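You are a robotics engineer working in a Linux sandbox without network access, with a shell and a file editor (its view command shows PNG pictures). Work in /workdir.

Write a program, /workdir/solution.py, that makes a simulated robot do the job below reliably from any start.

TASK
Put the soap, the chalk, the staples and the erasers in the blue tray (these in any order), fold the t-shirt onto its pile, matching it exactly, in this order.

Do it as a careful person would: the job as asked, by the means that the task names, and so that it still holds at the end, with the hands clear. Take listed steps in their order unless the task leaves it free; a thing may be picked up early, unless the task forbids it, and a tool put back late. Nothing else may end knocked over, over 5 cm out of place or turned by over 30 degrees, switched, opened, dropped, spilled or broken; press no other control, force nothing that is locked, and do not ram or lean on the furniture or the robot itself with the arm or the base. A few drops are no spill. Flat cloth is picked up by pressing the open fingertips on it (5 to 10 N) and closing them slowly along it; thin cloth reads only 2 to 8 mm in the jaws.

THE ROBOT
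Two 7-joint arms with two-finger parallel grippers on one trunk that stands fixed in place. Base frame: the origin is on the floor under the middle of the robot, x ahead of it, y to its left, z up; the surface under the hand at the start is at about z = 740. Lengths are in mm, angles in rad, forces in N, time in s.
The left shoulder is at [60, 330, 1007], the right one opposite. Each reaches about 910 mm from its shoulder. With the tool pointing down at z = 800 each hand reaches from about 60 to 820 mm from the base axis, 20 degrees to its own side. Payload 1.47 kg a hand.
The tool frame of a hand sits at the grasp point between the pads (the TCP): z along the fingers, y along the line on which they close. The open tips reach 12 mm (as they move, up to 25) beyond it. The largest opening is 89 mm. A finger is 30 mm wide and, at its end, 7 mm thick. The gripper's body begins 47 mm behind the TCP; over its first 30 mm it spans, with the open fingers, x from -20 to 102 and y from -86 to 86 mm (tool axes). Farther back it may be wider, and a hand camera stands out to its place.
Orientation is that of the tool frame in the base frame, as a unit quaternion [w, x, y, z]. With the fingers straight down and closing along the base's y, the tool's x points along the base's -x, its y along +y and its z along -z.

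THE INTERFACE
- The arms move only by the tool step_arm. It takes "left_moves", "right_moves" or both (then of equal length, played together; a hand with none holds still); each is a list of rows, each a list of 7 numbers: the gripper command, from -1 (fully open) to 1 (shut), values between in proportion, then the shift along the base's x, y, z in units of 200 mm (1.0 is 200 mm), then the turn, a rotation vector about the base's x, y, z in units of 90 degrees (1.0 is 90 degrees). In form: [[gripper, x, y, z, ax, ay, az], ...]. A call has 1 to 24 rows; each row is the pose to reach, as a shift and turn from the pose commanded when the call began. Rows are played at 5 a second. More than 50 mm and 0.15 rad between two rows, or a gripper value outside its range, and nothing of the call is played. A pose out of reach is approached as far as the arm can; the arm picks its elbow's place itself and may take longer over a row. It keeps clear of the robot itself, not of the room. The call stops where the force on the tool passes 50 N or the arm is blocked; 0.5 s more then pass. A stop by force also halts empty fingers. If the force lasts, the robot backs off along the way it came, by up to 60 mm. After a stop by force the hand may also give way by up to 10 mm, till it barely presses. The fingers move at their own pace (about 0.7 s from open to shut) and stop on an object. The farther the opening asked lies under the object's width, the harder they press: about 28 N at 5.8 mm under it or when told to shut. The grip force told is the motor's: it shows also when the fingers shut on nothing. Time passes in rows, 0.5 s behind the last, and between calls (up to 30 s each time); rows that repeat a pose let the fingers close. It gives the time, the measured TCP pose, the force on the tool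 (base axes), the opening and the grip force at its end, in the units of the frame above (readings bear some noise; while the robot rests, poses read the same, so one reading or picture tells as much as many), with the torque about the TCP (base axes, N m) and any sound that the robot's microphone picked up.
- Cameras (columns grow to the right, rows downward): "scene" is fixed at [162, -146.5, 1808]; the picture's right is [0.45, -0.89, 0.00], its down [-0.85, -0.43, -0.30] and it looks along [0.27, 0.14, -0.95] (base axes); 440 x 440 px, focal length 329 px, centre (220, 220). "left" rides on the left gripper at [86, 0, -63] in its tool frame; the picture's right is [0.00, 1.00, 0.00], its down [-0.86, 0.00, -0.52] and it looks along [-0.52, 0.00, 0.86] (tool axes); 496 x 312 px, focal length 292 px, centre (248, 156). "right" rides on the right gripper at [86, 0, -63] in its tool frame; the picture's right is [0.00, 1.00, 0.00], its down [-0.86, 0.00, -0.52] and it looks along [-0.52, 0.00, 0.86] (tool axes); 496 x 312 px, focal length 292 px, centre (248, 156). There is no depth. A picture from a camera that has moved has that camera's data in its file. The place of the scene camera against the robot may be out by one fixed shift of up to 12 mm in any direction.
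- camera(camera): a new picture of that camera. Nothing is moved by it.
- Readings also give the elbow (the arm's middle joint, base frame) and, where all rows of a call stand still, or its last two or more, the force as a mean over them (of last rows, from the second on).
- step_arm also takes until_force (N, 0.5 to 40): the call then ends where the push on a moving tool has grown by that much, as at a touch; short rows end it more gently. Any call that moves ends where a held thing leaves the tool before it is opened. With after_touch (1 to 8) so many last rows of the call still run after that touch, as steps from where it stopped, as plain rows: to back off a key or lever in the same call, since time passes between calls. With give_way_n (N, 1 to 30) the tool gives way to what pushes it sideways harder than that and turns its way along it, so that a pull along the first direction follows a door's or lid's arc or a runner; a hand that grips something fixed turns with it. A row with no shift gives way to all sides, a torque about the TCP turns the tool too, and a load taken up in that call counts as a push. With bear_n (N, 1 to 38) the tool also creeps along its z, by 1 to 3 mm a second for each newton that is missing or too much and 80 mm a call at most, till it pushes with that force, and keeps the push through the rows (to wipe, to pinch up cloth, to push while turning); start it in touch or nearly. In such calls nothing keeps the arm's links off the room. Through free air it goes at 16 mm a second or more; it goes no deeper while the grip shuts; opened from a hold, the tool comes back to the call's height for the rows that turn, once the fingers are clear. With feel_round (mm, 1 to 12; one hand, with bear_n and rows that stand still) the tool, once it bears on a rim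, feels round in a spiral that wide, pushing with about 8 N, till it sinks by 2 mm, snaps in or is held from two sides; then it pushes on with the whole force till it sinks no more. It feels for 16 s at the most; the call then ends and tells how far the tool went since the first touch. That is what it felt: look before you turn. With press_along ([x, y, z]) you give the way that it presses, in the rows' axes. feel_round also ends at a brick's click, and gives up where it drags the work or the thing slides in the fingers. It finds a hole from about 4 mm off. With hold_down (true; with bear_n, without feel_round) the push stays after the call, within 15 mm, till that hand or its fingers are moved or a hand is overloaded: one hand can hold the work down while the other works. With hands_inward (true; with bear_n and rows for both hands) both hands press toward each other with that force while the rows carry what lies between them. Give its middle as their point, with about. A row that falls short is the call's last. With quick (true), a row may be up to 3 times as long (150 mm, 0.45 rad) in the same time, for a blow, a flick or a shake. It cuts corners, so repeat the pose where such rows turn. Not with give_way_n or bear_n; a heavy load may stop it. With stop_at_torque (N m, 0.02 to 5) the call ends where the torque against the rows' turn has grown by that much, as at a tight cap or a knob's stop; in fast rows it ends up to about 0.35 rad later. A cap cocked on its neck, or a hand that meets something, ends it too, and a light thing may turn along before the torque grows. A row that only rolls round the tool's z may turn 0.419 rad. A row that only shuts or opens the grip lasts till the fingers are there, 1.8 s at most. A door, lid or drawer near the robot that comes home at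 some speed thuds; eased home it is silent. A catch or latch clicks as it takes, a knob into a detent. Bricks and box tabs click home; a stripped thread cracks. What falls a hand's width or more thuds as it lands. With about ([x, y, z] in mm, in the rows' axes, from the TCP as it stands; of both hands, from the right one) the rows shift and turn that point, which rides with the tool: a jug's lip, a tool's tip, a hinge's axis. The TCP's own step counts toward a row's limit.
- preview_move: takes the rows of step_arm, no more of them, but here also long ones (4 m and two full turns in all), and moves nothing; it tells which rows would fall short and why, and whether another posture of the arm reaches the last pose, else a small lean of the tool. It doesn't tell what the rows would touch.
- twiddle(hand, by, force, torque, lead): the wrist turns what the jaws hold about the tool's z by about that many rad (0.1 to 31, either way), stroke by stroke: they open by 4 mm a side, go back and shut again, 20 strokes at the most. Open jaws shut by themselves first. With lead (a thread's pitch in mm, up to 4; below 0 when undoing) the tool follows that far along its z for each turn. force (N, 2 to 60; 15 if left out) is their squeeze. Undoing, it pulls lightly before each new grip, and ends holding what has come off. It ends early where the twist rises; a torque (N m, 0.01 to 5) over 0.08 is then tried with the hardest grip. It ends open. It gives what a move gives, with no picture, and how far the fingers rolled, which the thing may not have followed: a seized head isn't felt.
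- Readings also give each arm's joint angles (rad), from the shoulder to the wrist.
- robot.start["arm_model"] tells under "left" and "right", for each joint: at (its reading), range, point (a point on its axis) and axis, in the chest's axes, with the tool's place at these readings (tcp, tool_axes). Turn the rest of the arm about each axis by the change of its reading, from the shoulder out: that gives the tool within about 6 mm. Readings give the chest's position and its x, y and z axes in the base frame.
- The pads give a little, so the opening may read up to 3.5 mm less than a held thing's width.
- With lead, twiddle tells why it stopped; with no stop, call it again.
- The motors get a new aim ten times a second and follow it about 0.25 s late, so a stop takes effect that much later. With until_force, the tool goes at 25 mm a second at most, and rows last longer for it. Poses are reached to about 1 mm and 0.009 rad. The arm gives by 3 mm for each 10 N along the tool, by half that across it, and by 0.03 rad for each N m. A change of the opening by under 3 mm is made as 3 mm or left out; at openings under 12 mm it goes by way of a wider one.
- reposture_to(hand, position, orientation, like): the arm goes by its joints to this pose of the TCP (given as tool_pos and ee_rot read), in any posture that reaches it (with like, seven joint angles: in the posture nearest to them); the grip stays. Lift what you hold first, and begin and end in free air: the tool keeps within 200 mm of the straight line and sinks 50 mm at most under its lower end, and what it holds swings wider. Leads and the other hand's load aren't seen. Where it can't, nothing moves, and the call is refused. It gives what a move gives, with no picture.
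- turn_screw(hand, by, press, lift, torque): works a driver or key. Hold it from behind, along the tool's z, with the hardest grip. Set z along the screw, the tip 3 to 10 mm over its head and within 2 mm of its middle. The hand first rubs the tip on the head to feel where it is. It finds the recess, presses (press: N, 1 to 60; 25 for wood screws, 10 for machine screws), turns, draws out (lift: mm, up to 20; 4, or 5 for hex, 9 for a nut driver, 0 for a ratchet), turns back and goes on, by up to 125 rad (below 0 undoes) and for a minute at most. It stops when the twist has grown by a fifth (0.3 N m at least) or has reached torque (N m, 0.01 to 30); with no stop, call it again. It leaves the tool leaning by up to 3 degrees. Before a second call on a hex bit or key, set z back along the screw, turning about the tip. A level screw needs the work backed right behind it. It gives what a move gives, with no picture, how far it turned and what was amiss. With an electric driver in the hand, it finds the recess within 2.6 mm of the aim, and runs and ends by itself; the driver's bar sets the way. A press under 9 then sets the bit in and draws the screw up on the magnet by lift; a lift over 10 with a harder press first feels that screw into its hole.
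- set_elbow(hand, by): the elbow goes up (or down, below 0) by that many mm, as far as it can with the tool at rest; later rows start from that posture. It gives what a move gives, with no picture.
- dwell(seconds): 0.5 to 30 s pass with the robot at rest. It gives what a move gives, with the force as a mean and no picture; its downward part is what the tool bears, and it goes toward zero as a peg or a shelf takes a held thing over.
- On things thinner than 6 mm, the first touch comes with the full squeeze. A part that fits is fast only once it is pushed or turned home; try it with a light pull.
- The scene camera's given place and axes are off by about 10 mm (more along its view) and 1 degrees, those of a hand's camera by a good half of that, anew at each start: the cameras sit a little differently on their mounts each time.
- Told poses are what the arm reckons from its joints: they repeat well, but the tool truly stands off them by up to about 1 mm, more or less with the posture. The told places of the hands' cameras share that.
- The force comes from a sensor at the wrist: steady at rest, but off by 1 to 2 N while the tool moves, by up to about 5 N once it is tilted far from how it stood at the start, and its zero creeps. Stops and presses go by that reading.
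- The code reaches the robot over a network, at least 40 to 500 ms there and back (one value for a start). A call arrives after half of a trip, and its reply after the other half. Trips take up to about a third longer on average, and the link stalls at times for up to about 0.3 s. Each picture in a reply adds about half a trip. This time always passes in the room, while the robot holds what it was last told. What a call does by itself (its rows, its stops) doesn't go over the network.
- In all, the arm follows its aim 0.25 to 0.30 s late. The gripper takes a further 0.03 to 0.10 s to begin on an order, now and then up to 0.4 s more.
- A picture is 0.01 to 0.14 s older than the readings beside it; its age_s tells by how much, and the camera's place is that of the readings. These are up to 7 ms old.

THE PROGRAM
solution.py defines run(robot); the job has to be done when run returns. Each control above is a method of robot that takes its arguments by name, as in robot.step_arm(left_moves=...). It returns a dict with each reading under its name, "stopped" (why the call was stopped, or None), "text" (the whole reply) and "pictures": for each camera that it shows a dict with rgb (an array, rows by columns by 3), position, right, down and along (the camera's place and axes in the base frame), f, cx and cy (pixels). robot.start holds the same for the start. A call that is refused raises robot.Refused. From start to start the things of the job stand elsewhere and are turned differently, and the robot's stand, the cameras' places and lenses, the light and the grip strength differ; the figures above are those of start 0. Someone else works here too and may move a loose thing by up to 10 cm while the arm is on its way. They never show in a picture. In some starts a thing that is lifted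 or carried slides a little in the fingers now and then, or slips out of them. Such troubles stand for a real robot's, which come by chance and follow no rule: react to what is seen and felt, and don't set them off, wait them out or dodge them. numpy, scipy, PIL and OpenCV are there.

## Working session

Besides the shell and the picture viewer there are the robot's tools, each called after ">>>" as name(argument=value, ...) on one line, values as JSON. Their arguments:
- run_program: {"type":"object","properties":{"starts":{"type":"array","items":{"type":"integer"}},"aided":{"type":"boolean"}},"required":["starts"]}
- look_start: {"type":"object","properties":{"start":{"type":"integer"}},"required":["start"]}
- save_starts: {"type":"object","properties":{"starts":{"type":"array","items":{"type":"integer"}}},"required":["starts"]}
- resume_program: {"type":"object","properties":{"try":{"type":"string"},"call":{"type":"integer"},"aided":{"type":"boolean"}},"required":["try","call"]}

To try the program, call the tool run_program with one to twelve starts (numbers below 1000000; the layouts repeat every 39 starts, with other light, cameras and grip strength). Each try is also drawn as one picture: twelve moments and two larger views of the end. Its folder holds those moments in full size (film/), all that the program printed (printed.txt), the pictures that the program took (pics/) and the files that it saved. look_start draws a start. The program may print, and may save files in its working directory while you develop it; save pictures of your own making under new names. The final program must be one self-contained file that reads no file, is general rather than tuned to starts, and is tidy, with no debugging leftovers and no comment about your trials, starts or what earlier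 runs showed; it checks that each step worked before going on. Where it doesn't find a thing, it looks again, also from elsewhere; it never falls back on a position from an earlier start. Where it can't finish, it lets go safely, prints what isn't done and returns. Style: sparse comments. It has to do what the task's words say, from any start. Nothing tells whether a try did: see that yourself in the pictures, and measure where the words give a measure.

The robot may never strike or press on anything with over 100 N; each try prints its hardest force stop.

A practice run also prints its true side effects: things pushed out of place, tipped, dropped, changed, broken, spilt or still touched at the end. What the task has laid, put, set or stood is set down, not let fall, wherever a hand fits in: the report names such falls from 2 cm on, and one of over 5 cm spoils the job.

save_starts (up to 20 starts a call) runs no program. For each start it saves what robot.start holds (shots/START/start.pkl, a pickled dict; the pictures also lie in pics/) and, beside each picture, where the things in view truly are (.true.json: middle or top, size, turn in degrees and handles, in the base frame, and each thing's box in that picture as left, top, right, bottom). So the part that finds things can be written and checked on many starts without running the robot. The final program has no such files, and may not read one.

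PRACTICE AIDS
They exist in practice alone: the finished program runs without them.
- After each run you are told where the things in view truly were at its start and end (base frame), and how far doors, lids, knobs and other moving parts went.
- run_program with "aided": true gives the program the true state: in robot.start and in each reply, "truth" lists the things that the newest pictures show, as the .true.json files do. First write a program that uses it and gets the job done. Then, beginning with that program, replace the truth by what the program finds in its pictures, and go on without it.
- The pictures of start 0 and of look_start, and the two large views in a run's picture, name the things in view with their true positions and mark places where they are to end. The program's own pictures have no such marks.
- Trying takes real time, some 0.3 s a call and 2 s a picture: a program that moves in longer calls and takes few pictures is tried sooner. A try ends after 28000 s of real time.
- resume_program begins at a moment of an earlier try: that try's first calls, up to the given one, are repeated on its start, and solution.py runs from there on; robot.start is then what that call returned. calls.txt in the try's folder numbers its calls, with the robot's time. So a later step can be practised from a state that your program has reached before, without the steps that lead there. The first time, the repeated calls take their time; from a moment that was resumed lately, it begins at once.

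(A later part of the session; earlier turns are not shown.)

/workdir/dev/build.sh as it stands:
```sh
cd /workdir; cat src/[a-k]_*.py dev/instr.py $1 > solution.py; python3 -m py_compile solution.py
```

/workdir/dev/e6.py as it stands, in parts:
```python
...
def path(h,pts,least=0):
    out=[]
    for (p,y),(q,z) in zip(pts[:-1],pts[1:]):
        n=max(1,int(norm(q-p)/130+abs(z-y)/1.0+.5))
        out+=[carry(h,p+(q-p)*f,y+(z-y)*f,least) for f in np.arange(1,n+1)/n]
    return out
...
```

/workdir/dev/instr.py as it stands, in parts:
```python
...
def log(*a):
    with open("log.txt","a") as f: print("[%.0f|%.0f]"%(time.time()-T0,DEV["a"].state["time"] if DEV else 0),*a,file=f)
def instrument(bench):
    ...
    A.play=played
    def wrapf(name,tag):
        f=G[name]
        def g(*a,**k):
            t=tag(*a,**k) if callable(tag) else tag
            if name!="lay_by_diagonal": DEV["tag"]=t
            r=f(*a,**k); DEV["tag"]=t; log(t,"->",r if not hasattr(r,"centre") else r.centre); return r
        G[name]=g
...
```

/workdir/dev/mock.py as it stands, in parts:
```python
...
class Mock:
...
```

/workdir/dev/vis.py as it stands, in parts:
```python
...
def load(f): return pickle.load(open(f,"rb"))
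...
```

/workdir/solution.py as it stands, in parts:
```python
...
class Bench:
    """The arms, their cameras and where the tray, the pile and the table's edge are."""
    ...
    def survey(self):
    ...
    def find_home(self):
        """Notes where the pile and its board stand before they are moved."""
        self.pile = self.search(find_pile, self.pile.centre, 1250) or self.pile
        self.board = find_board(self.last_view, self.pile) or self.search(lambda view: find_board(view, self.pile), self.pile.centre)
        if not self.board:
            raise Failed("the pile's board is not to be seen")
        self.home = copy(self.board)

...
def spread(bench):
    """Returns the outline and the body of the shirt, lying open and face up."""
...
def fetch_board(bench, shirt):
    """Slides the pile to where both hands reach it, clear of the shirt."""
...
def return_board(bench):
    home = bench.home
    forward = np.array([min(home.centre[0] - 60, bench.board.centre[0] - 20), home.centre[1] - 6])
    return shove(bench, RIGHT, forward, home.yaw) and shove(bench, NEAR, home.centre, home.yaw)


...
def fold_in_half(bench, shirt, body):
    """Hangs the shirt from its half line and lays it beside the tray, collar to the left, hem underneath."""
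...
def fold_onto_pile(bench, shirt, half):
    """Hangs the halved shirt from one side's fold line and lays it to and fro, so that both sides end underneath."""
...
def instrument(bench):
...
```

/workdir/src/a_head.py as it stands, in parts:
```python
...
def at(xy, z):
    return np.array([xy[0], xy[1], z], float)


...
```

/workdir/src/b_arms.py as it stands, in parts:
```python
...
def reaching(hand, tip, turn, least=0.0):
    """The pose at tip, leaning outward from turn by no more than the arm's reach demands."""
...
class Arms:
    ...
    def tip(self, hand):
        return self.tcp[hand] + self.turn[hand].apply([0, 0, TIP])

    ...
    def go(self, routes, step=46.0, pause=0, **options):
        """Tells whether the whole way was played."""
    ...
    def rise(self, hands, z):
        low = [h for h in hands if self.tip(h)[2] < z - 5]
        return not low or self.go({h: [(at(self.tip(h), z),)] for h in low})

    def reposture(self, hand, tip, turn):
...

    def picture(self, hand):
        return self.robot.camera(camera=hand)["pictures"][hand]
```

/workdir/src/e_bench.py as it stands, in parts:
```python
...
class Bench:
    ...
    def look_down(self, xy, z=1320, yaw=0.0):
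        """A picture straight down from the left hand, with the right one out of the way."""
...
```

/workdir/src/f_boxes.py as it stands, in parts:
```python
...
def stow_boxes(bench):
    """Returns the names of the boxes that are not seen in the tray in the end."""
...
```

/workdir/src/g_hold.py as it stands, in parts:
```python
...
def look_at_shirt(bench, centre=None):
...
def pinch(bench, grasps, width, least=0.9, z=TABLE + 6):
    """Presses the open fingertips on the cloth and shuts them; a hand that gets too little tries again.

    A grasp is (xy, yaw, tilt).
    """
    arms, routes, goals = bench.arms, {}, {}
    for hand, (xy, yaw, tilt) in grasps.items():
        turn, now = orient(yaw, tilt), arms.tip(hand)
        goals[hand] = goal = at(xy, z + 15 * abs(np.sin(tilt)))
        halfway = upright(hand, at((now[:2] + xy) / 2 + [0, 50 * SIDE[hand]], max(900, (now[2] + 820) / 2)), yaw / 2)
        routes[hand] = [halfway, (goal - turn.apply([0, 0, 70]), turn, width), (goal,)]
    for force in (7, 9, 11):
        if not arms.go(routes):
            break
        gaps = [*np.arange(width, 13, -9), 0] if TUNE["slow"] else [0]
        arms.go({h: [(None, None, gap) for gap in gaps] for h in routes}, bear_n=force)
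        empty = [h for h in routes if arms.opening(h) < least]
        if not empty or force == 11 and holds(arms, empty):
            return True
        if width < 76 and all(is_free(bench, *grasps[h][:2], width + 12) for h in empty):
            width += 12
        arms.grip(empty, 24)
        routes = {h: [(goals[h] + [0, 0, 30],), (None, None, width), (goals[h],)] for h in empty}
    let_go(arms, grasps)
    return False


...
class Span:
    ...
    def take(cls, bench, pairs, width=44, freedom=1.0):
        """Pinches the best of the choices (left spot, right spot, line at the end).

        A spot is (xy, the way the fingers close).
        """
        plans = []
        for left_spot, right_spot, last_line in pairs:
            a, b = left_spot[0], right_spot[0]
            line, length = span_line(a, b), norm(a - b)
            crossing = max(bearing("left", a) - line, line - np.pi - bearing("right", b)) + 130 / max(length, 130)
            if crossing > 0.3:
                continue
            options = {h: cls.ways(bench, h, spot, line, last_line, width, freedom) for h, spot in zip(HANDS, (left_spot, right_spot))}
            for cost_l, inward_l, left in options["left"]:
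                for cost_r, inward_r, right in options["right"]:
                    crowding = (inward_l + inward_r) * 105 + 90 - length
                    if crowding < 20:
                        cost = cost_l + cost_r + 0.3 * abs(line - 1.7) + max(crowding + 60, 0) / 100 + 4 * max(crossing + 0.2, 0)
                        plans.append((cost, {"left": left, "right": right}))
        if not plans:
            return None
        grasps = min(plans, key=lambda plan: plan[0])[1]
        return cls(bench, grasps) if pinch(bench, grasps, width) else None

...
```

```bash
cd /workdir; ls runs/010_start*/ | grep -E "shoulders|hem" | head -5; for d in runs/010_start*; do echo $d $(ls $d | grep -E "shoulders|hemaway|hemto" | tr '\n' ' '); done; cat > dev/t5.py <<'EOF'
import sys,os; sys.path.insert(0,'/workdir/dev'); from mock import *
os.makedirs('/tmp/m',exist_ok=True); os.chdir('/tmp/m'); open('log.txt','w')
exec(open('/workdir/solution.py').read())
r=Mock(23); b=Bench(r); instrument(b); p='010_start23/s0%02d*'
r.q=[p%i for i in range(1,6)]; b.survey(); print(b.edge,b.pile.centre,b.tray.centre)
r.q=[p%3]; b.find_home(); print(b.home.centre,b.home.yaw)
r.hold=6; r.q=[p%i for i in (16,17,18,19,30,32)]
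try:
    s,body=spread(b); print(vars(body)); c=fold_in_half(b,s,body); print(c)
    r.q=[p%3]
    look_at_pile=lambda b:None
    fetch_board(b,s) ; print(b.board.centre,b.board.yaw)
    class H: pass
    h=H(); h.up=np.array([0,1.]); h.fold=c-[0,120]; h.length=225
    class S:
        def end_of(s,o,w): return o+w*112
    fold_onto_pile(b,S(),h)
    return_board(b); print(b.board.centre,b.board.yaw)
finally:
    print(open('log.txt').read())
EOF
python3 dev/t5.py
```

```text
s020_left_shoulders.pkl
s021_left_shoulders.pkl
s022_left_shoulders.pkl
s023_left_shoulders.pkl
s024_left_shoulders.pkl
runs/010_start0 s020_left_shoulders.pkl s021_left_shoulders.pkl s022_left_shoulders.pkl s023_left_shoulders.pkl s024_left_shoulders.pkl s025_left_shoulders.pkl s033_left_shoulders.pkl s034_left_shoulders.pkl s035_left_shoulders.pkl s036_left_shoulders.pkl s039_left_shoulders.pkl s040_left_shoulders.pkl s041_left_hemto.pkl s042_left_hemto.pkl
runs/010_start1 s021_left_shoulders.pkl s024_left_shoulders.pkl s025_left_shoulders.pkl s029_left_shoulders.pkl s032_left_shoulders.pkl s033_left_hemto.pkl
runs/010_start11 s019_left_shoulders.pkl s024_left_shoulders.pkl s025_left_hemaway.pkl
runs/010_start14 s023_left_shoulders.pkl s024_left_shoulders.pkl s025_left_shoulders.pkl s026_left_shoulders.pkl s027_left_shoulders.pkl s034_left_shoulders.pkl s035_left_hemaway.pkl s038_left_shoulders.pkl s039_left_shoulders.pkl s040_left_shoulders.pkl s041_left_hemaway.pkl s042_left_hemaway.pkl
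runs/010_start17 s021_left_shoulders.pkl s022_left_shoulders.pkl s023_left_hemaway.pkl s024_left_hemaway.pkl s025_left_hemaway.pkl s039_left_shoulders.pkl
runs/010_start18 s021_left_shoulders.pkl s022_left_shoulders.pkl s023_left_shoulders.pkl s024_left_shoulders.pkl s025_left_shoulders.pkl s026_left_shoulders.pkl s031_left_shoulders.pkl s032_left_shoulders.pkl s033_left_shoulders.pkl s034_left_shoulders.pkl
runs/010_start19 s033_left_shoulders.pkl s034_left_hemaway.pkl
runs/010_start23 s020_left_shoulders.pkl s021_left_shoulders.pkl s022_left_shoulders.pkl s023_left_shoulders.pkl s024_left_shoulders.pkl s025_left_shoulders.pkl s029_left_shoulders.pkl s030_left_shoulders.pkl s031_left_hemaway.pkl s032_left_hemaway.pkl
runs/010_start3 s023_left_shoulders.pkl s024_left_hemaway.pkl
runs/010_start37 s024_left_shoulders.pkl s025_left_shoulders.pkl s026_left_shoulders.pkl s027_left_shoulders.pkl s028_left_shoulders.pkl s029_left_shoulders.pkl s030_left_shoulders.pkl s031_left_hemaway.pkl
runs/010_start7 s024_left_shoulders.pkl s025_left_shoulders.pkl s026_left_shoulders.pkl s027_left_shoulders.pkl s028_left_shoulders.pkl s029_left_shoulders.pkl s032_left_shoulders.pkl s033_left_shoulders.pkl s034_left_hemto.pkl s035_left_hemto.pkl s036_left_shoulders.pkl s037_left_shoulders.pkl s040_left_shoulders.pkl s041_left_shoulders.pkl s042_left_hemaway.pkl s043_left_hemaway.pkl s044_left_shoulders.pkl s045_left_shoulders.pkl s046_left_hemaway.pkl s047_left_hemaway.pkl
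runs/010_start9 s020_left_shoulders.pkl s021_left_shoulders.pkl s022_left_shoulders.pkl s023_left_shoulders.pkl s024_left_shoulders.pkl s025_left_shoulders.pkl s029_left_shoulders.pkl s034_left_shoulders.pkl s035_left_shoulders.pkl s036_left_hemaway.pkl s037_left_hemaway.pkl
288.0594561184863 [525.94 552.93] [ 544.16 -136.76]
[524.08 556.46] 0.06945752366625071
{'print_width': 94.53041838477179, 'skew': -0.010181862593095392, 'up': array([-0.99,  0.11]), 'drop': 235.77322594132707, 'middle': array([658.1 , 192.83]), 'sides': [153.48300271463572, 139.15617602701047]}
[538.06  81.01]
[438.06 446.46] 0.8347287618331254
[524.08 556.46] 0.06945752366625071
[2|38]    collar [543. 262.] 2.04 area 25932 hills 0
[2|42]    bear l:[681, 155, 746] F[0.0, 0.0, 0.0] o6
[2|53] long -> [788.06 367.74]
[2|62]    bear l:[478, 165, 746] F[0.0, 0.0, 0.0] o6
[2|73] long -> [788.06 367.74]
[2|87]    bear l:[807, 358, 752] F[0.0, 0.0, 0.0] o6 r:[498, 57, 746] F[0.0, 0.0, 0.0] o6
[2|96]    unti l:[265, 352, 1035] F[0.0, 0.0, 0.0] o6 r:[301, -96, 1035] F[0.0, 0.0, 0.0] o6
[2|107] diag -> None
[2|113]    collar [454.   0.] 0.34 area 93876 hills 0
[2|120]    bear l:[381, 75, 746] F[0.0, 0.0, 0.0] o6 r:[557, -17, 746] F[0.0, 0.0, 0.0] o6
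[2|130]    unti l:[861, 224, 1175] F[0.0, 0.0, 0.0] o6 r:[805, 5, 1175] F[0.0, 0.0, 0.0] o6
[2|143] shoulders -> (array([-0.97,  0.25]), array([358.06, 236.04]))
[2|151]    collar [840. 210.] 2.34 area 117400 hills 0
[2|159]    bear l:[507, 314, 746] F[0.0, 0.0, 0.0] o6 r:[456, 103, 746] F[0.0, 0.0, 0.0] o6
[2|168]    unti l:[287, 356, 1175] F[0.0, 0.0, 0.0] o6 r:[253, 132, 1175] F[0.0, 0.0, 0.0] o6
[2|181] shoulders -> (array([ 0.99, -0.15]), array([823.71, 160.61]))
[2|188]    Body {'print_width': 94.34, 'skew': 0.04, 'up': array([ 1.  , -0.06]), 'drop': 157.92, 'middle': array([608.77, 197.33]), 'sides': array([176.76, 145.73])}
[2|188]    collar [464. 226.] 0.54 area 121068 hills 569
[2|196]    bear l:[505, 319, 746] F[0.0, 0.0, 0.0] o6 r:[480, 134, 746] F[0.0, 0.0, 0.0] o6
[2|206]    unti l:[861, 224, 1175] F[0.0, 0.0, 0.0] o6 r:[805, 5, 1175] F[0.0, 0.0, 0.0] o6
[2|218] shoulders -> (array([-0.97,  0.25]), array([358.06, 236.04]))
[2|224]    Body {'print_width': 94.53, 'skew': -0.01, 'up': array([-0.99,  0.11]), 'drop': 235.77, 'middle': array([658.1 , 192.83]), 'sides': array([153.48, 139.16])}
[2|233]    bear l:[671, 312, 746] F[0.0, 0.0, 0.0] o6 r:[643, 59, 746] F[0.0, 0.0, 0.0] o6
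[2|242]    unti l:[675, 186, 980] F[0.0, 0.0, 0.0] o6 r:[401, 186, 980] F[0.0, 0.0, 0.0] o6
[2|250] half -> [538.06  81.01]
[2|263] shove -> True
[2|277] shove -> True
[2|288]    bear l:[633, 163, 752] F[0.0, 0.0, 0.0] o6 r:[633, -11, 759] F[0.0, 0.0, 0.0] o6
[2|302]    unti l:[561, 471, 1125] F[0.0, 0.0, 0.0] o6 r:[440, 326, 1125] F[0.0, 0.0, 0.0] o6
[2|320] stack -> True
[2|335] shove -> True
[2|348] shove -> True
```

```bash
cd /workdir; sed -n 1,22p runs/010_start19/log.txt | cut -c1-420; grep -h "STOP" runs/010_start*/log.txt | grep -v "changed by as much" | cut -c1-420; python3 -c "
import pickle; d=pickle.load(open('shots/0/start.pkl','rb')); 
for j in d['arm_model']['left']['joints'] if 'joints' in d['arm_model']['left'] else d['arm_model']['left'].items(): print(j)"
```

```text
[0|0] {'line': 48, 'half': 50, 'lift': 150}
[30|27] mount [  1.79  -2.85 -10.65  -0.01   0.    -0.  ] edge 337.4517162437518 pile [572.55 607.59] 0.0997159552726492 tray [530.81 -84.92] 0.06627332039121514
[64|54]   STOP stopped in row 1 (left hand): the force on the tool changed by as much as was asked; the commanded pose now lies on the row's line, as far along as the tool got [] [('l', [438.0, -92.0, 752.0], [3.06, -1.08, -1.944, 1.749, -1.108, 1.161, -0.028])]
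[66|57] soap -> [438.23 -91.09]
[88|75]   STOP stopped in row 1 (left hand): the force on the tool changed by as much as was asked; the commanded pose now lies on the row's line, as far along as the tool got [] [('l', [500.0, -87.0, 751.0], [3.056, -1.258, -1.85, 1.543, -1.237, 1.312, -0.133])]
[92|78] chalk -> [500.09 -86.91]
[108|91]   STOP None ['left hand out of reach, approached as far as the arm can: row 9 (row 9: joint 1 at its end (1 is at the shoulder); short by 8.0 mm and 0.0 rad)'] [('l', [552.0, -76.0, 788.0], [3.063, -1.468, -1.555, 1.347, -1.478, 1.609, -0.229])]
[118|97]   STOP stopped in row 1 (left hand): the force on the tool changed by as much as was asked; the commanded pose now lies on the row's line, as far along as the tool got [] [('l', [449.0, 191.0, 746.0], [2.056, -1.555, -1.548, 2.332, -1.539, 1.573, -0.398])]
[121|100] staples -> None
[145|117]   STOP None ['left hand out of reach, approached as far as the arm can: row 9 (row 9: joint 1 at its end (1 is at the shoulder); short by 7.0 mm and 0.0 rad)'] [('l', [546.0, -79.0, 788.0], [3.061, -1.456, -1.569, 1.361, -1.454, 1.595, -0.222])]
[154|123]   STOP stopped in row 1 (left hand): the force on the tool changed by as much as was asked; the commanded pose now lies on the row's line, as far along as the tool got [] [('l', [448.0, 191.0, 747.0], [2.061, -1.539, -1.548, 2.337, -1.536, 1.569, -0.4])]
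[158|126] staples -> None
[179|143]   STOP None ['left hand out of reach, approached as far as the arm can: row 9 (row 9: joint 1 at its end (1 is at the shoulder); short by 7.0 mm and 0.0 rad)'] [('l', [547.0, -78.0, 789.0], [3.061, -1.449, -1.574, 1.363, -1.454, 1.595, -0.222])]
[188|149]   STOP stopped in row 1 (left hand): the force on the tool changed by as much as was asked; the commanded pose now lies on the row's line, as far along as the tool got [] [('l', [446.0, 191.0, 747.0], [2.047, -1.506, -1.56, 2.344, -1.515, 1.527, -0.384])]
[191|152] staples -> None
[229|175]   STOP stopped in row 1 (left hand): the force on the tool changed by as much as was asked; the commanded pose now lies on the row's line, as far along as the tool got [] [('l', [550.0, -83.0, 762.0], [0.483, 0.81, 0.297, 1.428, -0.267, 0.941, -0.656])]
[232|178] staples -> [549.29 -83.5 ]
[274|210]   STOP stopped in row 1 (right hand): the force on the tool changed by as much as was asked; the commanded pose now lies on the row's line, as far along as the tool got [] [('r', [608.0, -80.0, 752.0], [0.864, 0.759, -0.534, 1.637, 0.473, 0.876, -1.491])]
[278|212] erasers -> [607.17 -79.77]
[285|216] missing []
[388|228]    bear l:[710, 172, 747] F[-1.7, 0.9, 7.4] o5.2
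[554|242] long -> [837.45 420.55]
[1494|337]   STOP stopped in row 1 (left hand): the held thing left the tool; the commanded pose is now the measured one [] [('l', [391.0, 451.0, 744.0], [1.307, -0.445, -1.768, 2.615, -0.84, 0.611, 1.199]), ('r', [346.0, 283.0, 745.0], [0.829, 1.028, 0.515, 1.159, -0.506, 1.073, -0.274])]
[108|91]   STOP None ['left hand out of reach, approached as far as the arm can: row 9 (row 9: joint 1 at its end (1 is at the shoulder); short by 8.0 mm and 0.0 rad)'] [('l', [552.0, -76.0, 788.0], [3.063, -1.468, -1.555, 1.347, -1.478, 1.609, -0.229])]
[145|117]   STOP None ['left hand out of reach, approached as far as the arm can: row 9 (row 9: joint 1 at its end (1 is at the shoulder); short by 7.0 mm and 0.0 rad)'] [('l', [546.0, -79.0, 788.0], [3.061, -1.456, -1.569, 1.361, -1.454, 1.595, -0.222])]
[179|143]   STOP None ['left hand out of reach, approached as far as the arm can: row 9 (row 9: joint 1 at its end (1 is at the shoulder); short by 7.0 mm and 0.0 rad)'] [('l', [547.0, -78.0, 789.0], [3.061, -1.449, -1.574, 1.363, -1.454, 1.595, -0.222])]
[2010|386]   STOP None ['right hand out of reach, approached as far as the arm can: row 8 (row 8: joint 7 at its end (1 is at the shoulder); short by 25.0 mm and 0.157 rad)'] [('l', [472.0, 444.0, 955.0], [1.812, 0.504, -2.21, 2.325, 0.522, 1.016, -0.291]), ('r', [605.0, -16.0, 884.0], [-0.368, 1.489, 1.838, 1.529, -1.562, 1.7, -3.065])]
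[2015|391]   STOP None ['right hand out of reach, approached as far as the arm can: row 1 (row 1: joint 7 at its end (1 is at the shoulder); short by 21.0 mm and 0.0 rad)'] [('r', [605.0, -15.0, 896.0], [-0.347, 1.513, 1.894, 1.513, -1.593, 1.758, -3.058])]
('at', [0.69132, -0.26285, -0.24504, 2.03732, -0.06423, 1.35961, -2.67419])
('range', [[-3.05433, 3.05433], [-2.02458, 2.05949], [-3.05433, 3.05433], [-0.05236, 3.15905], [-3.05433, 3.05433], [-1.65806, 3.10669], [-3.05433, 3.05433]])
('point', [[60.0, 330.0, 0.0], [60.0, 330.0, 0.0], [1.3, 378.5, 282.9], [47.3, 357.0, 296.2], [363.0, 203.1, 300.1], [363.0, 203.1, 300.1], [430.8, 168.8, 203.2]])
('axis', [[0.0, 0.0, -1.0], [0.6375, 0.7704, 0.0], [0.2002, -0.1657, -0.9656], [0.438, 0.8967, -0.0631], [-0.8728, 0.441, 0.2092], [0.451, 0.8925, -0.0003], [-0.0003, 0.0005, 1.0]])
('slides', [False, False, False, False, False, False, False])
('tcp', [430.9, 168.7, 53.4])
('tool_axes', [[-1.0, 0.0004, -0.0003], [0.0004, 1.0, -0.0005], [0.0003, -0.0005, -1.0]])
```

```bash
cd /workdir; python3 - <<'EOF'
import re
def sub(f,a,b):
    s=open(f).read(); assert a in s,(f,a); open(f,'w').write(s.replace(a,b,1))
sub('src/b_arms.py','''self.go({h: [(at(self.tip(h), z),)] for h in low})''','''self.go({h: [reaching(h, at(self.tip(h), z), self.turn[h])] for h in low})''')
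sub('src/b_arms.py','''    def picture(self, hand):''','''    def ease(self, hands):
        """Gives cramped arms an easy posture at the pose they have, in free air."""
        for h in filter(self.is_cramped, hands):
            pose = self.tip(h), self.turn[h]
            self.rise([h], 900)
            self.reposture(h, *reaching(h, at(pose[0], max(pose[0][2], 880)), pose[1]))
            self.go({h: [pose]})

    def picture(self, hand):''')
sub('src/f_boxes.py','''            return None
        seen = close_look''','''            return None
        arms.ease([hand])
        seen = close_look''')
sub('src/g_hold.py','''        routes[hand] = [halfway, (goal - turn.apply([0, 0, 70]), turn, width), (goal,)]
    for force in (7, 9, 11):
        if not arms.go(routes):
            break
''','''        routes[hand] = [halfway, (goal - turn.apply([0, 0, 70]), turn, width)]
    if not arms.go(routes):
        return False
    arms.ease(grasps)
    routes = {h: [(goals[h],)] for h in grasps}
    for force in (7, 9, 11):
        if not arms.go(routes):
            break
''')
sub('dev/instr.py','''    def wrapf(name,tag):''','''    rp=A.reposture
    def rep(h,*a):
        j=A.state[h+"_joint angles"]; ok=rp(h,*a)
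        if DEV["tag"]!="survey": log("   repost",h,ok,j,A.state[h+"_joint angles"])
        return ok
    A.reposture=rep
    def wrapf(name,tag):''')
EOF
cat > dev/run3.py <<'EOF'
def run(robot):
    bench = Bench(robot); instrument(bench)
    try:
        bench.survey(); log("mount",bench.mount["left"].round(3),"edge",bench.edge,"pile",bench.pile.centre,bench.pile.yaw,"tray",bench.tray.centre,bench.tray.yaw)
        log("missing",stow_boxes(bench))
        DEV["tag"]="home"; bench.find_home(); log("home",bench.home.centre,bench.home.yaw,bench.home.error,"pile",bench.pile.centre,bench.pile.yaw)
        fetch_board(bench,look_at_shirt(bench)); log("board",bench.board.centre,bench.board.yaw,"pile",bench.pile.centre,bench.pile.yaw)
        return_board(bench)
        DEV["tag"]="end"; bench.look_down(bench.pile.centre,1200)
    except Exception:
        import traceback; log(traceback.format_exc())
EOF
sh dev/build.sh dev/run3.py
```

```text
(no output)
```

>>> run_program(starts=[19,11,17,37,9,0], aided=true)

```text
start 19: the program ran to its end; ended at 216 s after 108 calls; force stops 0; side effects: none; picture: runs/016_start19/film.png
truly, at the start (base frame, mm): soap middle [455.0, 421.0, 754.0], turned -104.0 degrees; soft tray top [532.0, -84.0, 744.0], turned -86.0 degrees; chalk middle [387.0, 301.0, 752.0], turned -86.0 degrees; staples middle [450.0, 196.0, 753.0], turned -94.0 degrees; erasers middle [435.0, 73.0, 755.0], turned -82.0 degrees; teal t-shirt middle [647.0, 254.0, 772.0], its own corners (two of the hem, then the upper outer ends) [[726.0, 259.0, 741.0], [654.0, 250.0, 741.0], [597.0, 352.0, 741.0], [702.0, 177.0, 741.0]], the middle of its top edge [563.0, 276.0, 745.0], 20% lying open; blue tray middle [532.0, -84.0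, 755.0], turned -86.0 degrees
truly, at the end (base frame, mm): soap middle [436.0, -88.0, 758.0], turned -86.0 degrees; soft tray top [529.0, -84.0, 744.0], turned -86.0 degrees; chalk middle [496.0, -85.0, 756.0], turned -86.0 degrees; staples middle [553.0, -83.0, 757.0], turned -86.0 degrees; erasers middle [613.0, -78.0, 759.0], turned -86.0 degrees; teal t-shirt middle [555.0, 354.0, 760.0], its own corners (two of the hem, then the upper outer ends) [[689.0, 318.0, 742.0], [573.0, 320.0, 742.0], [512.0, 488.0, 747.0], [663.0, 183.0, 742.0]], the middle of its top edge [452.0, 331.0, 742.0], 36% lying open; folded teal t-shirt middle [556.0, 607.0, 779.0], turned -85.0 degrees; folded teal t-shirt middle [568.0, 615.0, 758.0], turned -88.0 degrees; pile board middle [552.0, 612.0, 744.0], turned -87.0 degrees; blue tray middle [529.0, -84.0, 755.0], turned -86.0 degrees; yellow hose plug middle [644.0, 792.0, 754.0], turned -179.0 degrees; yellow hose plug middle [682.0, 792.0, 754.0], turned -178.0 degrees; red hose plug middle [716.0, 792.0, 754.0], turned 0.0 degrees; soft goods tote middle [762.0, -290.0, 785.0], turned -90.0 degrees

start 11: the program ran to its end; ended at 211 s after 95 calls; force stops 0; side effects: soft board was pushed out of place; picture: runs/016_start11/film.png
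truly, at the start (base frame, mm): soap middle [269.0, 503.0, 754.0], turned -78.0 degrees; soft tray top [434.0, -36.0, 744.0], turned -87.0 degrees; chalk middle [296.0, 369.0, 752.0], turned -89.0 degrees; staples middle [296.0, 225.0, 753.0], turned -112.0 degrees; erasers middle [300.0, 105.0, 755.0], turned -55.0 degrees; teal t-shirt middle [500.0, 326.0, 775.0], its own corners (two of the hem, then the upper outer ends) [[507.0, 370.0, 741.0], [527.0, 320.0, 742.0], [509.0, 211.0, 741.0], [442.0, 366.0, 741.0]], the middle of its top edge [499.0, 297.0, 796.0], 18% lying open; blue tray middle [434.0, -36.0, 755.0], turned -87.0 degrees; soft goods tote middle [612.0, -240.0, 785.0], turned -90.0 degrees; folded teal t-shirt middle [437.0, 674.0, 779.0], turned -90.0 degrees; folded teal t-shirt middle [447.0, 678.0, 758.0], turned -92.0 degrees; pile board middle [435.0, 679.0, 744.0], turned -91.0 degrees
truly, at the end (base frame, mm): soap middle [338.0, -42.0, 758.0], turned -88.0 degrees; soft tray top [430.0, -37.0, 744.0], turned -87.0 degrees; chalk middle [399.0, -40.0, 756.0], turned -88.0 degrees; staples middle [448.0, -40.0, 757.0], turned -88.0 degrees; erasers middle [507.0, -37.0, 759.0], turned -88.0 degrees; teal t-shirt middle [496.0, 319.0, 767.0], its own corners (two of the hem, then the upper outer ends) [[507.0, 366.0, 741.0], [530.0, 314.0, 742.0], [516.0, 203.0, 741.0], [440.0, 355.0, 741.0]], the middle of its top edge [493.0, 288.0, 785.0], 19% lying open; folded teal t-shirt middle [425.0, 542.0, 779.0], turned -52.0 degrees; folded teal t-shirt middle [429.0, 548.0, 758.0], turned -54.0 degrees; soft goods tote middle [612.0, -240.0, 785.0], turned -90.0 degrees; pile board middle [420.0, 543.0, 744.0], turned -53.0 degrees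; blue tray middle [430.0, -37.0, 755.0], turned -87.0 degrees

start 17: the program ran to its end; ended at 196 s after 96 calls; force stops 0; side effects: none; picture: runs/016_start17/film.png
truly, at the start (base frame, mm): soap middle [459.0, 269.0, 754.0], turned -96.0 degrees; soft tray top [605.0, -220.0, 744.0], turned -94.0 degrees; chalk middle [386.0, 124.0, 752.0], turned -96.0 degrees; staples middle [401.0, 13.0, 753.0], turned -65.0 degrees; erasers middle [390.0, -92.0, 755.0], turned -92.0 degrees; teal t-shirt middle [647.0, 104.0, 772.0], its own corners (two of the hem, then the upper outer ends) [[726.0, 109.0, 741.0], [654.0, 100.0, 741.0], [598.0, 202.0, 741.0], [702.0, 27.0, 741.0]], the middle of its top edge [563.0, 126.0, 745.0], 20% lying open; blue tray middle [605.0, -220.0, 755.0], turned -94.0 degrees
truly, at the end (base frame, mm): soap middle [511.0, -212.0, 758.0], turned -94.0 degrees; soft tray top [604.0, -220.0, 744.0], turned -94.0 degrees; chalk middle [574.0, -215.0, 756.0], turned -94.0 degrees; staples middle [627.0, -218.0, 757.0], turned -94.0 degrees; erasers middle [687.0, -220.0, 759.0], turned -94.0 degrees; teal t-shirt middle [546.0, 211.0, 759.0], its own corners (two of the hem, then the upper outer ends) [[680.0, 176.0, 742.0], [570.0, 180.0, 741.0], [500.0, 343.0, 741.0], [650.0, 36.0, 742.0]], the middle of its top edge [441.0, 184.0, 742.0], 36% lying open; folded teal t-shirt middle [562.0, 454.0, 779.0], turned -91.0 degrees; folded teal t-shirt middle [572.0, 456.0, 758.0], turned -94.0 degrees; pile board middle [558.0, 459.0, 744.0], turned -92.0 degrees; blue tray middle [604.0, -220.0, 755.0], turned -94.0 degrees; yellow hose plug middle [644.0, 642.0, 754.0], turned -179.0 degrees; yellow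 hose plug middle [682.0, 642.0, 754.0], turned -178.0 degrees; red hose plug middle [716.0, 642.0, 754.0], turned 0.0 degrees; red hose plug middle [754.0, 642.0, 754.0], turned -180.0 degrees

start 37: the program ran to its end; ended at 245 s after 122 calls; force stops 0; side effects: soft board was pushed out of place; picture: runs/016_start37/film.png
truly, at the start (base frame, mm): soap middle [256.0, 283.0, 754.0], turned -120.0 degrees; soft tray top [417.0, -222.0, 744.0], turned -88.0 degrees; chalk middle [272.0, 150.0, 752.0], turned -105.0 degrees; staples middle [269.0, 36.0, 753.0], turned -116.0 degrees; erasers middle [248.0, -80.0, 755.0], turned -106.0 degrees; teal t-shirt middle [500.0, 126.0, 775.0], its own corners (two of the hem, then the upper outer ends) [[507.0, 170.0, 741.0], [527.0, 120.0, 742.0], [509.0, 11.0, 741.0], [442.0, 166.0, 741.0]], the middle of its top edge [499.0, 97.0, 796.0], 18% lying open; blue tray middle [417.0, -222.0, 755.0], turned -88.0 degrees; soft goods tote middle [589.0, -437.0, 785.0], turned -90.0 degrees
truly, at the end (base frame, mm): soap middle [324.0, -221.0, 758.0], turned -87.0 degrees; soft tray top [416.0, -222.0, 744.0], turned -88.0 degrees; chalk middle [383.0, -222.0, 756.0], turned -87.0 degrees; staples middle [441.0, -221.0, 757.0], turned -87.0 degrees; erasers middle [226.0, -109.0, 755.0], turned -106.0 degrees; teal t-shirt middle [494.0, 120.0, 766.0], its own corners (two of the hem, then the upper outer ends) [[507.0, 166.0, 742.0], [528.0, 117.0, 742.0], [513.0, 4.0, 741.0], [441.0, 167.0, 741.0]], the middle of its top edge [487.0, 76.0, 775.0], 20% lying open; blue tray middle [416.0, -222.0, 755.0], turned -88.0 degrees; folded teal t-shirt middle [418.0, 319.0, 779.0],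 turned -56.0 degrees; soft goods tote middle [589.0, -437.0, 785.0], turned -90.0 degrees; folded teal t-shirt middle [422.0, 324.0, 758.0], turned -58.0 degrees; pile board middle [412.0, 320.0, 744.0], turned -57.0 degrees

start 9: the program ran to its end; ended at 186 s after 98 calls; force stops 0; side effects: soft board was pushed out of place; picture: runs/016_start9/film.png
truly, at the start (base frame, mm): soap middle [352.0, 477.0, 754.0], turned -98.0 degrees; soft tray top [470.0, -38.0, 744.0], turned -90.0 degrees; chalk middle [345.0, 346.0, 752.0], turned -112.0 degrees; staples middle [344.0, 246.0, 753.0], turned -122.0 degrees; erasers middle [301.0, 112.0, 755.0], turned -95.0 degrees; teal t-shirt middle [550.0, 300.0, 775.0], its own corners (two of the hem, then the upper outer ends) [[543.0, 256.0, 741.0], [523.0, 306.0, 742.0], [540.0, 416.0, 741.0], [608.0, 261.0, 741.0]], the middle of its top edge [550.0, 330.0, 796.0], 18% lying open; blue tray middle [470.0, -38.0, 755.0], turned -90.0 degrees; soft goods tote middle [647.0, -241.0, 785.0], turned -91.0 degrees
truly, at the end (base frame, mm): soap middle [379.0, -34.0, 758.0], turned -90.0 degrees; soft tray top [470.0, -38.0, 744.0], turned -90.0 degrees; chalk middle [439.0, -34.0, 756.0], turned -90.0 degrees; staples middle [497.0, -36.0, 757.0], turned -90.0 degrees; erasers middle [557.0, -39.0, 759.0], turned -90.0 degrees; teal t-shirt middle [550.0, 300.0, 771.0], its own corners (two of the hem, then the upper outer ends) [[543.0, 256.0, 741.0], [524.0, 305.0, 742.0], [539.0, 415.0, 741.0], [608.0, 261.0, 741.0]], the middle of its top edge [549.0, 339.0, 782.0], 19% lying open; folded teal t-shirt middle [431.0, 501.0, 779.0], turned -47.0 degrees; folded teal t-shirt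 middle [433.0, 508.0, 758.0], turned -49.0 degrees; pile board middle [426.0, 502.0, 744.0], turned -48.0 degrees; soft goods tote middle [647.0, -241.0, 785.0], turned -91.0 degrees; blue tray middle [470.0, -38.0, 755.0], turned -90.0 degrees

start 0: the program ran to its end; ended at 184 s after 98 calls; force stops 0; side effects: none; picture: runs/016_start0/film.png
truly, at the start (base frame, mm): soap middle [382.0, 377.0, 754.0], turned -98.0 degrees; soft tray top [518.0, -132.0, 744.0], turned -88.0 degrees; chalk middle [403.0, 259.0, 752.0], turned -92.0 degrees; staples middle [369.0, 123.0, 753.0], turned -116.0 degrees; erasers middle [397.0, 20.0, 755.0], turned -94.0 degrees; teal t-shirt middle [597.0, 204.0, 772.0], its own corners (two of the hem, then the upper outer ends) [[676.0, 209.0, 741.0], [604.0, 200.0, 741.0], [547.0, 302.0, 741.0], [652.0, 127.0, 741.0]], the middle of its top edge [513.0, 226.0, 745.0], 20% lying open; blue tray middle [518.0, -132.0, 755.0], turned -88.0 degrees
truly, at the end (base frame, mm): soap middle [422.0, -130.0, 758.0], turned -88.0 degrees; soft tray top [513.0, -132.0, 744.0], turned -88.0 degrees; chalk middle [485.0, -131.0, 756.0], turned -88.0 degrees; staples middle [536.0, -132.0, 757.0], turned -88.0 degrees; erasers middle [596.0, -131.0, 759.0], turned -88.0 degrees; teal t-shirt middle [529.0, 291.0, 760.0], its own corners (two of the hem, then the upper outer ends) [[664.0, 242.0, 742.0], [555.0, 259.0, 741.0], [452.0, 440.0, 741.0], [623.0, 133.0, 741.0]], the middle of its top edge [439.0, 270.0, 747.0], 33% lying open; folded teal t-shirt middle [517.0, 561.0, 779.0], turned -81.0 degrees; folded teal t-shirt middle [528.0, 573.0, 758.0], turned -83.0 degrees; pile board middle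 [513.0, 565.0, 744.0], turned -82.0 degrees; blue tray middle [513.0, -132.0, 755.0], turned -88.0 degrees; yellow hose plug middle [594.0, 742.0, 754.0], turned -179.0 degrees; soft goods tote middle [712.0, -340.0, 785.0], turned -90.0 degrees; yellow hose plug middle [632.0, 742.0, 754.0], turned -178.0 degrees; red hose plug middle [666.0, 742.0, 754.0], turned 0.0 degrees; red hose plug middle [704.0, 742.0, 754.0], turned -180.0 degrees
```

```bash
cd /workdir; for s in 19 11 17 37 9 0; do echo "== $s"; cut -c1-330 runs/016_start$s/log.txt; done
```

```text
== 19
[42|29] mount [  2.     2.08 -11.45   0.    -0.    -0.  ] edge 337.52515265741056 pile [572.06 608.56] 0.08995334709263483 tray [530.42 -84.78] 0.06614381320645202
[59|47]    repost left True [1.054, -0.485, -1.18, 2.33, -0.518, 1.072, -1.665] [1.372, -1.079, -1.3, 2.297, -1.03, 1.429, -1.295]
[79|63] soap -> [438.53 -90.42]
[88|71]    repost left True [1.511, -1.255, -1.08, 2.494, -0.997, 1.592, -0.548] [1.079, -0.677, -0.927, 2.592, -0.604, 1.082, -0.918]
[112|86] chalk -> [498.41 -86.63]
[120|93]    repost left True [1.562, -0.382, -1.154, 2.316, -0.408, 1.025, -1.016] [1.299, -0.192, -0.942, 2.354, -0.195, 0.911, -1.187]
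[141|108] staples -> [554.3  -83.09]
[173|133] erasers -> [612.18 -79.43]
[179|137] missing []
[188|145]    repost left True [1.007, -0.691, -1.208, 1.792, -0.555, 1.082, -0.161] [0.117, -0.138, -0.707, 1.812, 0.244, 0.991, -0.693]
[189|145]   truth folded teal t-shirt [575.0, 610.0, 779.0] -85.0
[189|145]   truth folded teal t-shirt [587.0, 617.0, 758.0] -88.0
[189|145]   truth pile board [572.0, 614.0, 744.0] -86.0
[189|145] home [570.  611.9] 0.05940720800684553 0.5593631090690196 pile [572.46 608.5 ] 0.08752674128313932
[216|164] shove -> True
[238|178] shove -> True
[245|182]   truth folded teal t-shirt [500.0, 444.0, 779.0] -45.0
[245|182]   truth folded teal t-shirt [501.0, 450.0, 758.0] -47.0
[245|182]   truth pile board [495.0, 444.0, 744.0] -46.0
[245|182] board [491.76 442.15] 0.7572786301211545 pile [495.84 441.13] 0.7853981633974483
[257|191]    repost left True [2.258, -0.466, -1.885, 1.756, -0.49, 1.342, -0.318] [-0.258, 0.251, 0.463, 1.868, -0.18, 1.121, -0.536]
[389|201] shove -> True
[434|213] shove -> True
[439|215]   truth [[424.0, 382.0, 742.0], [674.0, 183.0, 742.0], [699.0, 274.0, 744.0], [480.0, 496.0, 750.0]] 816.0 [452.0, 331.0, 742.0] 0.36
[439|215]   truth folded teal t-shirt [556.0, 607.0, 779.0] -85.0
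[439|215]   truth folded teal t-shirt [568.0, 615.0, 758.0] -88.0
[439|215]   truth pile board [552.0, 612.0, 744.0] -87.0
== 11
[37|29] mount [-17.18   3.24  -5.94   0.01  -0.     0.  ] edge 186.14861165276668 pile [436.64 672.08] -5.7041585579953313e-08 tray [433.99 -36.28] 0.0397526258104699
[51|44]    repost left True [0.607, -1.36, -0.956, 2.651, -0.935, 1.653, -1.227] [0.579, -1.346, -1.019, 2.69, -0.976, 1.595, -1.239]
[77|65] soap -> [341.19 -41.54]
[106|88] chalk -> [401.16 -39.46]
[115|97]    repost left True [1.827, -1.548, -0.958, 2.646, -1.005, 1.827, -0.518] [1.381, -1.014, -0.86, 2.752, -0.738, 1.29, -0.859]
[140|114] staples -> [451.13 -37.72]
[175|140] erasers -> [507.09 -35.77]
[181|144] missing []
[187|150]   truth folded teal t-shirt [437.0, 674.0, 779.0] -90.0
[187|150]   truth folded teal t-shirt [447.0, 678.0, 758.0] -92.0
[187|150]   truth pile board [435.0, 679.0, 744.0] -91.0
[187|150] home [433.98 677.69] -0.028290364492399078 0.9304251321512947 pile [433.37 675.13] 0.0
[207|167]    repost left True [2.119, -1.059, -1.881, 0.89, -1.061, 1.602, -0.211] [-0.504, 0.843, -0.058, 0.93, 0.002, 1.333, -0.571]
[220|177] shove -> True
[243|192] shove -> True
[251|197]   truth folded teal t-shirt [425.0, 542.0, 779.0] -52.0
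[251|197]   truth folded teal t-shirt [429.0, 548.0, 758.0] -54.0
[251|197]   truth pile board [420.0, 543.0, 744.0] -53.0
[251|197] board [419.4  544.27] 0.603488449767581 pile [420.43 541.85] 0.6317788142599801
[292|205]   STOP stopped in row 1 (left hand): the force on the tool changed by as much as was asked; the c [] [('l', [475.0, 402.0, 740.0], [0.611, 0.344, -0.726, 2.382, 0.305, 0.562, -1.318])]
[306|207] shove -> False
[317|210]   truth [[394.0, 328.0, 750.0], [513.0, 198.0, 751.0], [610.0, 301.0, 742.0], [497.0, 414.0, 747.0]] 822.0 [493.0, 288.0, 785.0] 0.19
[317|210]   truth folded teal t-shirt [425.0, 542.0, 779.0] -52.0
[317|210]   truth folded teal t-shirt [429.0, 548.0, 758.0] -54.0
[317|210]   truth pile board [420.0, 543.0, 744.0] -53.0
== 17
[36|24] mount [-6.72 -0.48 -0.25 -0.    0.01  0.01] edge 339.2411765625711 pile [578.82 456.58] 7.410709824962058e-08 tray [ 606.92 -219.7 ] -0.06963067746228369
[71|53] soap -> [ 515.03 -212.93]
[104|78] chalk -> [ 574.89 -217.06]
[128|97] staples -> [ 630.76 -220.92]
[156|117] erasers -> [ 686.62 -224.78]
[162|121] missing []
[167|126]   truth folded teal t-shirt [579.0, 456.0, 779.0] -91.0
[167|126]   truth folded teal t-shirt [589.0, 458.0, 758.0] -94.0
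[167|126]   truth pile board [576.0, 461.0, 744.0] -92.0
[168|126] home [577.   460.71] -0.037331257227240316 0.6929566745503817 pile [579.61 457.15] -1.6026278606973143e-07
[186|143] shove -> True
[208|156] shove -> True
[220|167]    repost left True [2.559, 0.827, -2.623, 2.436, 0.536, 0.948, -0.314] [0.845, -0.822, -0.501, 2.426, -0.672, 1.018, 0.627]
[222|167]   truth folded teal t-shirt [499.0, 283.0, 779.0] -50.0
[222|167]   truth folded teal t-shirt [502.0, 290.0, 758.0] -52.0
[222|167]   truth pile board [494.0, 285.0, 744.0] -51.0
[222|167] board [495.86 284.77] 0.7286020510768713 pile [500.21 284.02] 0.7659331480413255
[339|180] shove -> True
[407|192] shove -> True
[413|195]   truth [[414.0, 236.0, 742.0], [662.0, 34.0, 742.0], [680.0, 176.0, 742.0], [495.0, 360.0, 757.0]] 816.0 [441.0, 184.0, 742.0] 0.36
[413|195]   truth folded teal t-shirt [562.0, 454.0, 779.0] -91.0
[413|195]   truth folded teal t-shirt [572.0, 456.0, 758.0] -94.0
[413|195]   truth pile board [558.0, 459.0, 744.0] -92.0
== 37
[36|28] mount [-10.16  -1.55  -9.93  -0.01   0.01   0.  ] edge 188.80227779867744 pile [411.02 461.38] -0.05570029275795904 tray [ 419.11 -222.89] 0.046614114006036544
[78|60] soap -> [ 326.69 -226.85]
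[112|86] chalk -> [ 388.63 -224.08]
[128|100]   STOP stopped in row 5 (right hand): the held thing left the tool; the commanded pose is now the [] [('r', [275.0, -98.0, 789.0], [1.114, -0.222, -0.316, 2.777, -0.106, 0.579, -0.244])]
[130|102] staples -> None
[179|139] staples -> [ 441.68 -221.26]
[189|147] erasers -> None
[219|169] erasers -> None
[253|192] missing ['erasers']
[257|194]   truth folded teal t-shirt [411.0, 460.0, 779.0] -95.0
[257|194]   truth folded teal t-shirt [421.0, 459.0, 758.0] -98.0
[257|194]   truth pile board [409.0, 465.0, 744.0] -96.0
[257|194] home [408.91 464.17] -0.10383954806911172 0.8241025883363461 pile [410.98 460.36] -0.04821855443652373
[277|208]    repost left True [2.128, -0.838, -1.864, 1.347, -0.787, 1.592, 0.094] [-0.234, 0.482, 0.0, 1.497, -0.031, 1.241, -0.328]
[289|216] shove -> True
[310|229] shove -> True
[317|234]   truth folded teal t-shirt [418.0, 319.0, 779.0] -56.0
[317|234]   truth folded teal t-shirt [422.0, 324.0, 758.0] -58.0
[317|234]   truth pile board [412.0, 320.0, 744.0] -57.0
[318|234] board [411.94 320.16] 0.5334276536792144 pile [415.88 318.33] 0.5890486473118024
[404|240]   STOP stopped in row 1 (left hand): the force on the tool changed by as much as was asked; the c [] [('l', [475.0, 184.0, 745.0], [0.632, 0.309, -0.272, 2.293, 0.075, 0.614, -0.726])]
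[429|242] shove -> False
[440|245]   truth [[395.0, 135.0, 741.0], [502.0, -1.0, 748.0], [607.0, 98.0, 742.0], [506.0, 216.0, 747.0]] 823.0 [487.0, 76.0, 775.0] 0.2
[440|245]   truth folded teal t-shirt [418.0, 319.0, 779.0] -56.0
[440|245]   truth folded teal t-shirt [422.0, 324.0, 758.0] -58.0
[440|245]   truth pile board [412.0, 320.0, 744.0] -57.0
== 9
[41|27] mount [-5.88 -2.53  4.52 -0.01  0.01 -0.  ] edge 241.9351969937849 pile [472.83 671.11] 0.05825707496691962 tray [472.49 -37.57] -0.00032399663835391834
[54|41]    repost left True [0.822, -1.033, -1.056, 2.519, -0.864, 1.4, -1.463] [0.969, -1.286, -1.134, 2.525, -1.058, 1.578, -1.326]
[79|58] soap -> [381.29 -37.43]
[87|65]    repost left True [1.412, -1.538, -0.997, 2.583, -1.051, 1.836, -1.059] [1.353, -1.485, -1.059, 2.625, -1.075, 1.744, -1.093]
[110|80] chalk -> [441.29 -37.39]
[118|88]    repost left True [1.815, -1.578, -1.009, 2.546, -1.096, 1.876, -0.796] [1.333, -0.899, -0.951, 2.656, -0.74, 1.225, -1.171]
[141|105] staples -> [497.29 -37.35]
[174|129] erasers -> [555.29 -37.31]
[178|132] missing []
[182|136]   truth folded teal t-shirt [473.0, 670.0, 779.0] -86.0
[182|136]   truth folded teal t-shirt [485.0, 676.0, 758.0] -89.0
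[182|136]   truth pile board [470.0, 674.0, 744.0] -88.0
[182|136] home [472.28 675.44] 0.046169340357457456 0.8707939449008394 pile [473.47 672.39] 0.053498121487774775
[199|149]    repost left True [2.157, -1.031, -1.995, 0.908, -1.002, 1.426, -0.126] [-0.503, 0.866, -0.023, 0.923, -0.023, 1.203, -0.459]
[209|157] shove -> True
[229|170] shove -> True
[237|175]   truth folded teal t-shirt [431.0, 501.0, 779.0] -47.0
[237|175]   truth folded teal t-shirt [433.0, 508.0, 758.0] -49.0
[237|175]   truth pile board [426.0, 502.0, 744.0] -48.0
[237|175] board [426.98 502.35] 0.7780692616705175 pile [429.9  500.88] 0.7853980428008348
[265|181]   STOP stopped in row 1 (left hand): the force on the tool changed by as much as was asked; the c [] [('l', [479.0, 345.0, 736.0], [0.672, 0.342, -0.654, 2.377, 0.281, 0.56, -0.993])]
[280|183] shove -> False
[288|185]   truth [[439.0, 323.0, 742.0], [551.0, 206.0, 747.0], [654.0, 292.0, 746.0], [542.0, 420.0, 752.0]] 845.0 [549.0, 339.0, 782.0] 0.19
[288|185]   truth folded teal t-shirt [431.0, 501.0, 779.0] -47.0
[288|185]   truth folded teal t-shirt [433.0, 508.0, 758.0] -49.0
[288|185]   truth pile board [426.0, 502.0, 744.0] -48.0
== 0
[31|26] mount [-6.74 -2.61  8.66  0.01  0.01 -0.01] edge 289.12535885907323 pile [530.19 559.  ] 0.19634961126846087 tray [ 517.59 -132.35] 0.03292752732166915
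[68|51] soap -> [ 425.07 -135.  ]
[78|58]    repost left True [1.272, -0.628, -0.96, 2.491, -0.564, 1.117, -0.929] [1.264, -0.574, -0.986, 2.52, -0.552, 1.038, -0.949]
[98|73] chalk -> [ 487.03 -132.87]
[127|94] staples -> [ 537.   -131.16]
[156|112] erasers -> [ 594.97 -129.17]
[163|116] missing []
[168|121]   truth folded teal t-shirt [534.0, 561.0, 779.0] -81.0
[168|121]   truth folded teal t-shirt [545.0, 572.0, 758.0] -84.0
[168|121]   truth pile board [531.0, 565.0, 744.0] -82.0
[169|121] home [529.71 563.88] 0.1305977026372654 2.2925480043125317 pile [531.24 559.99] 0.19634913618256206
[187|137] shove -> True
[193|143]    repost left True [0.101, 0.702, -1.361, 1.614, 0.723, 1.48, 0.36] [-0.426, 0.354, -0.532, 1.745, 0.253, 1.159, 0.654]
[209|152] shove -> True
[213|157]   truth folded teal t-shirt [458.0, 402.0, 779.0] -44.0
[213|157]   truth folded teal t-shirt [459.0, 409.0, 758.0] -46.0
[213|157]   truth pile board [452.0, 403.0, 744.0] -45.0
[214|157] board [450.24 402.07] 0.7196485607613303 pile [453.68 399.68] 0.7853999943066269
[296|170] shove -> True
[366|182] shove -> True
[372|184]   truth [[402.0, 416.0, 760.0], [632.0, 119.0, 748.0], [667.0, 186.0, 755.0], [457.0, 454.0, 753.0]] 812.0 [439.0, 270.0, 747.0] 0.33
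[372|184]   truth folded teal t-shirt [517.0, 561.0, 779.0] -81.0
[372|184]   truth folded teal t-shirt [528.0, 573.0, 758.0] -83.0
[372|184]   truth pile board [513.0, 565.0, 744.0] -82.0
```

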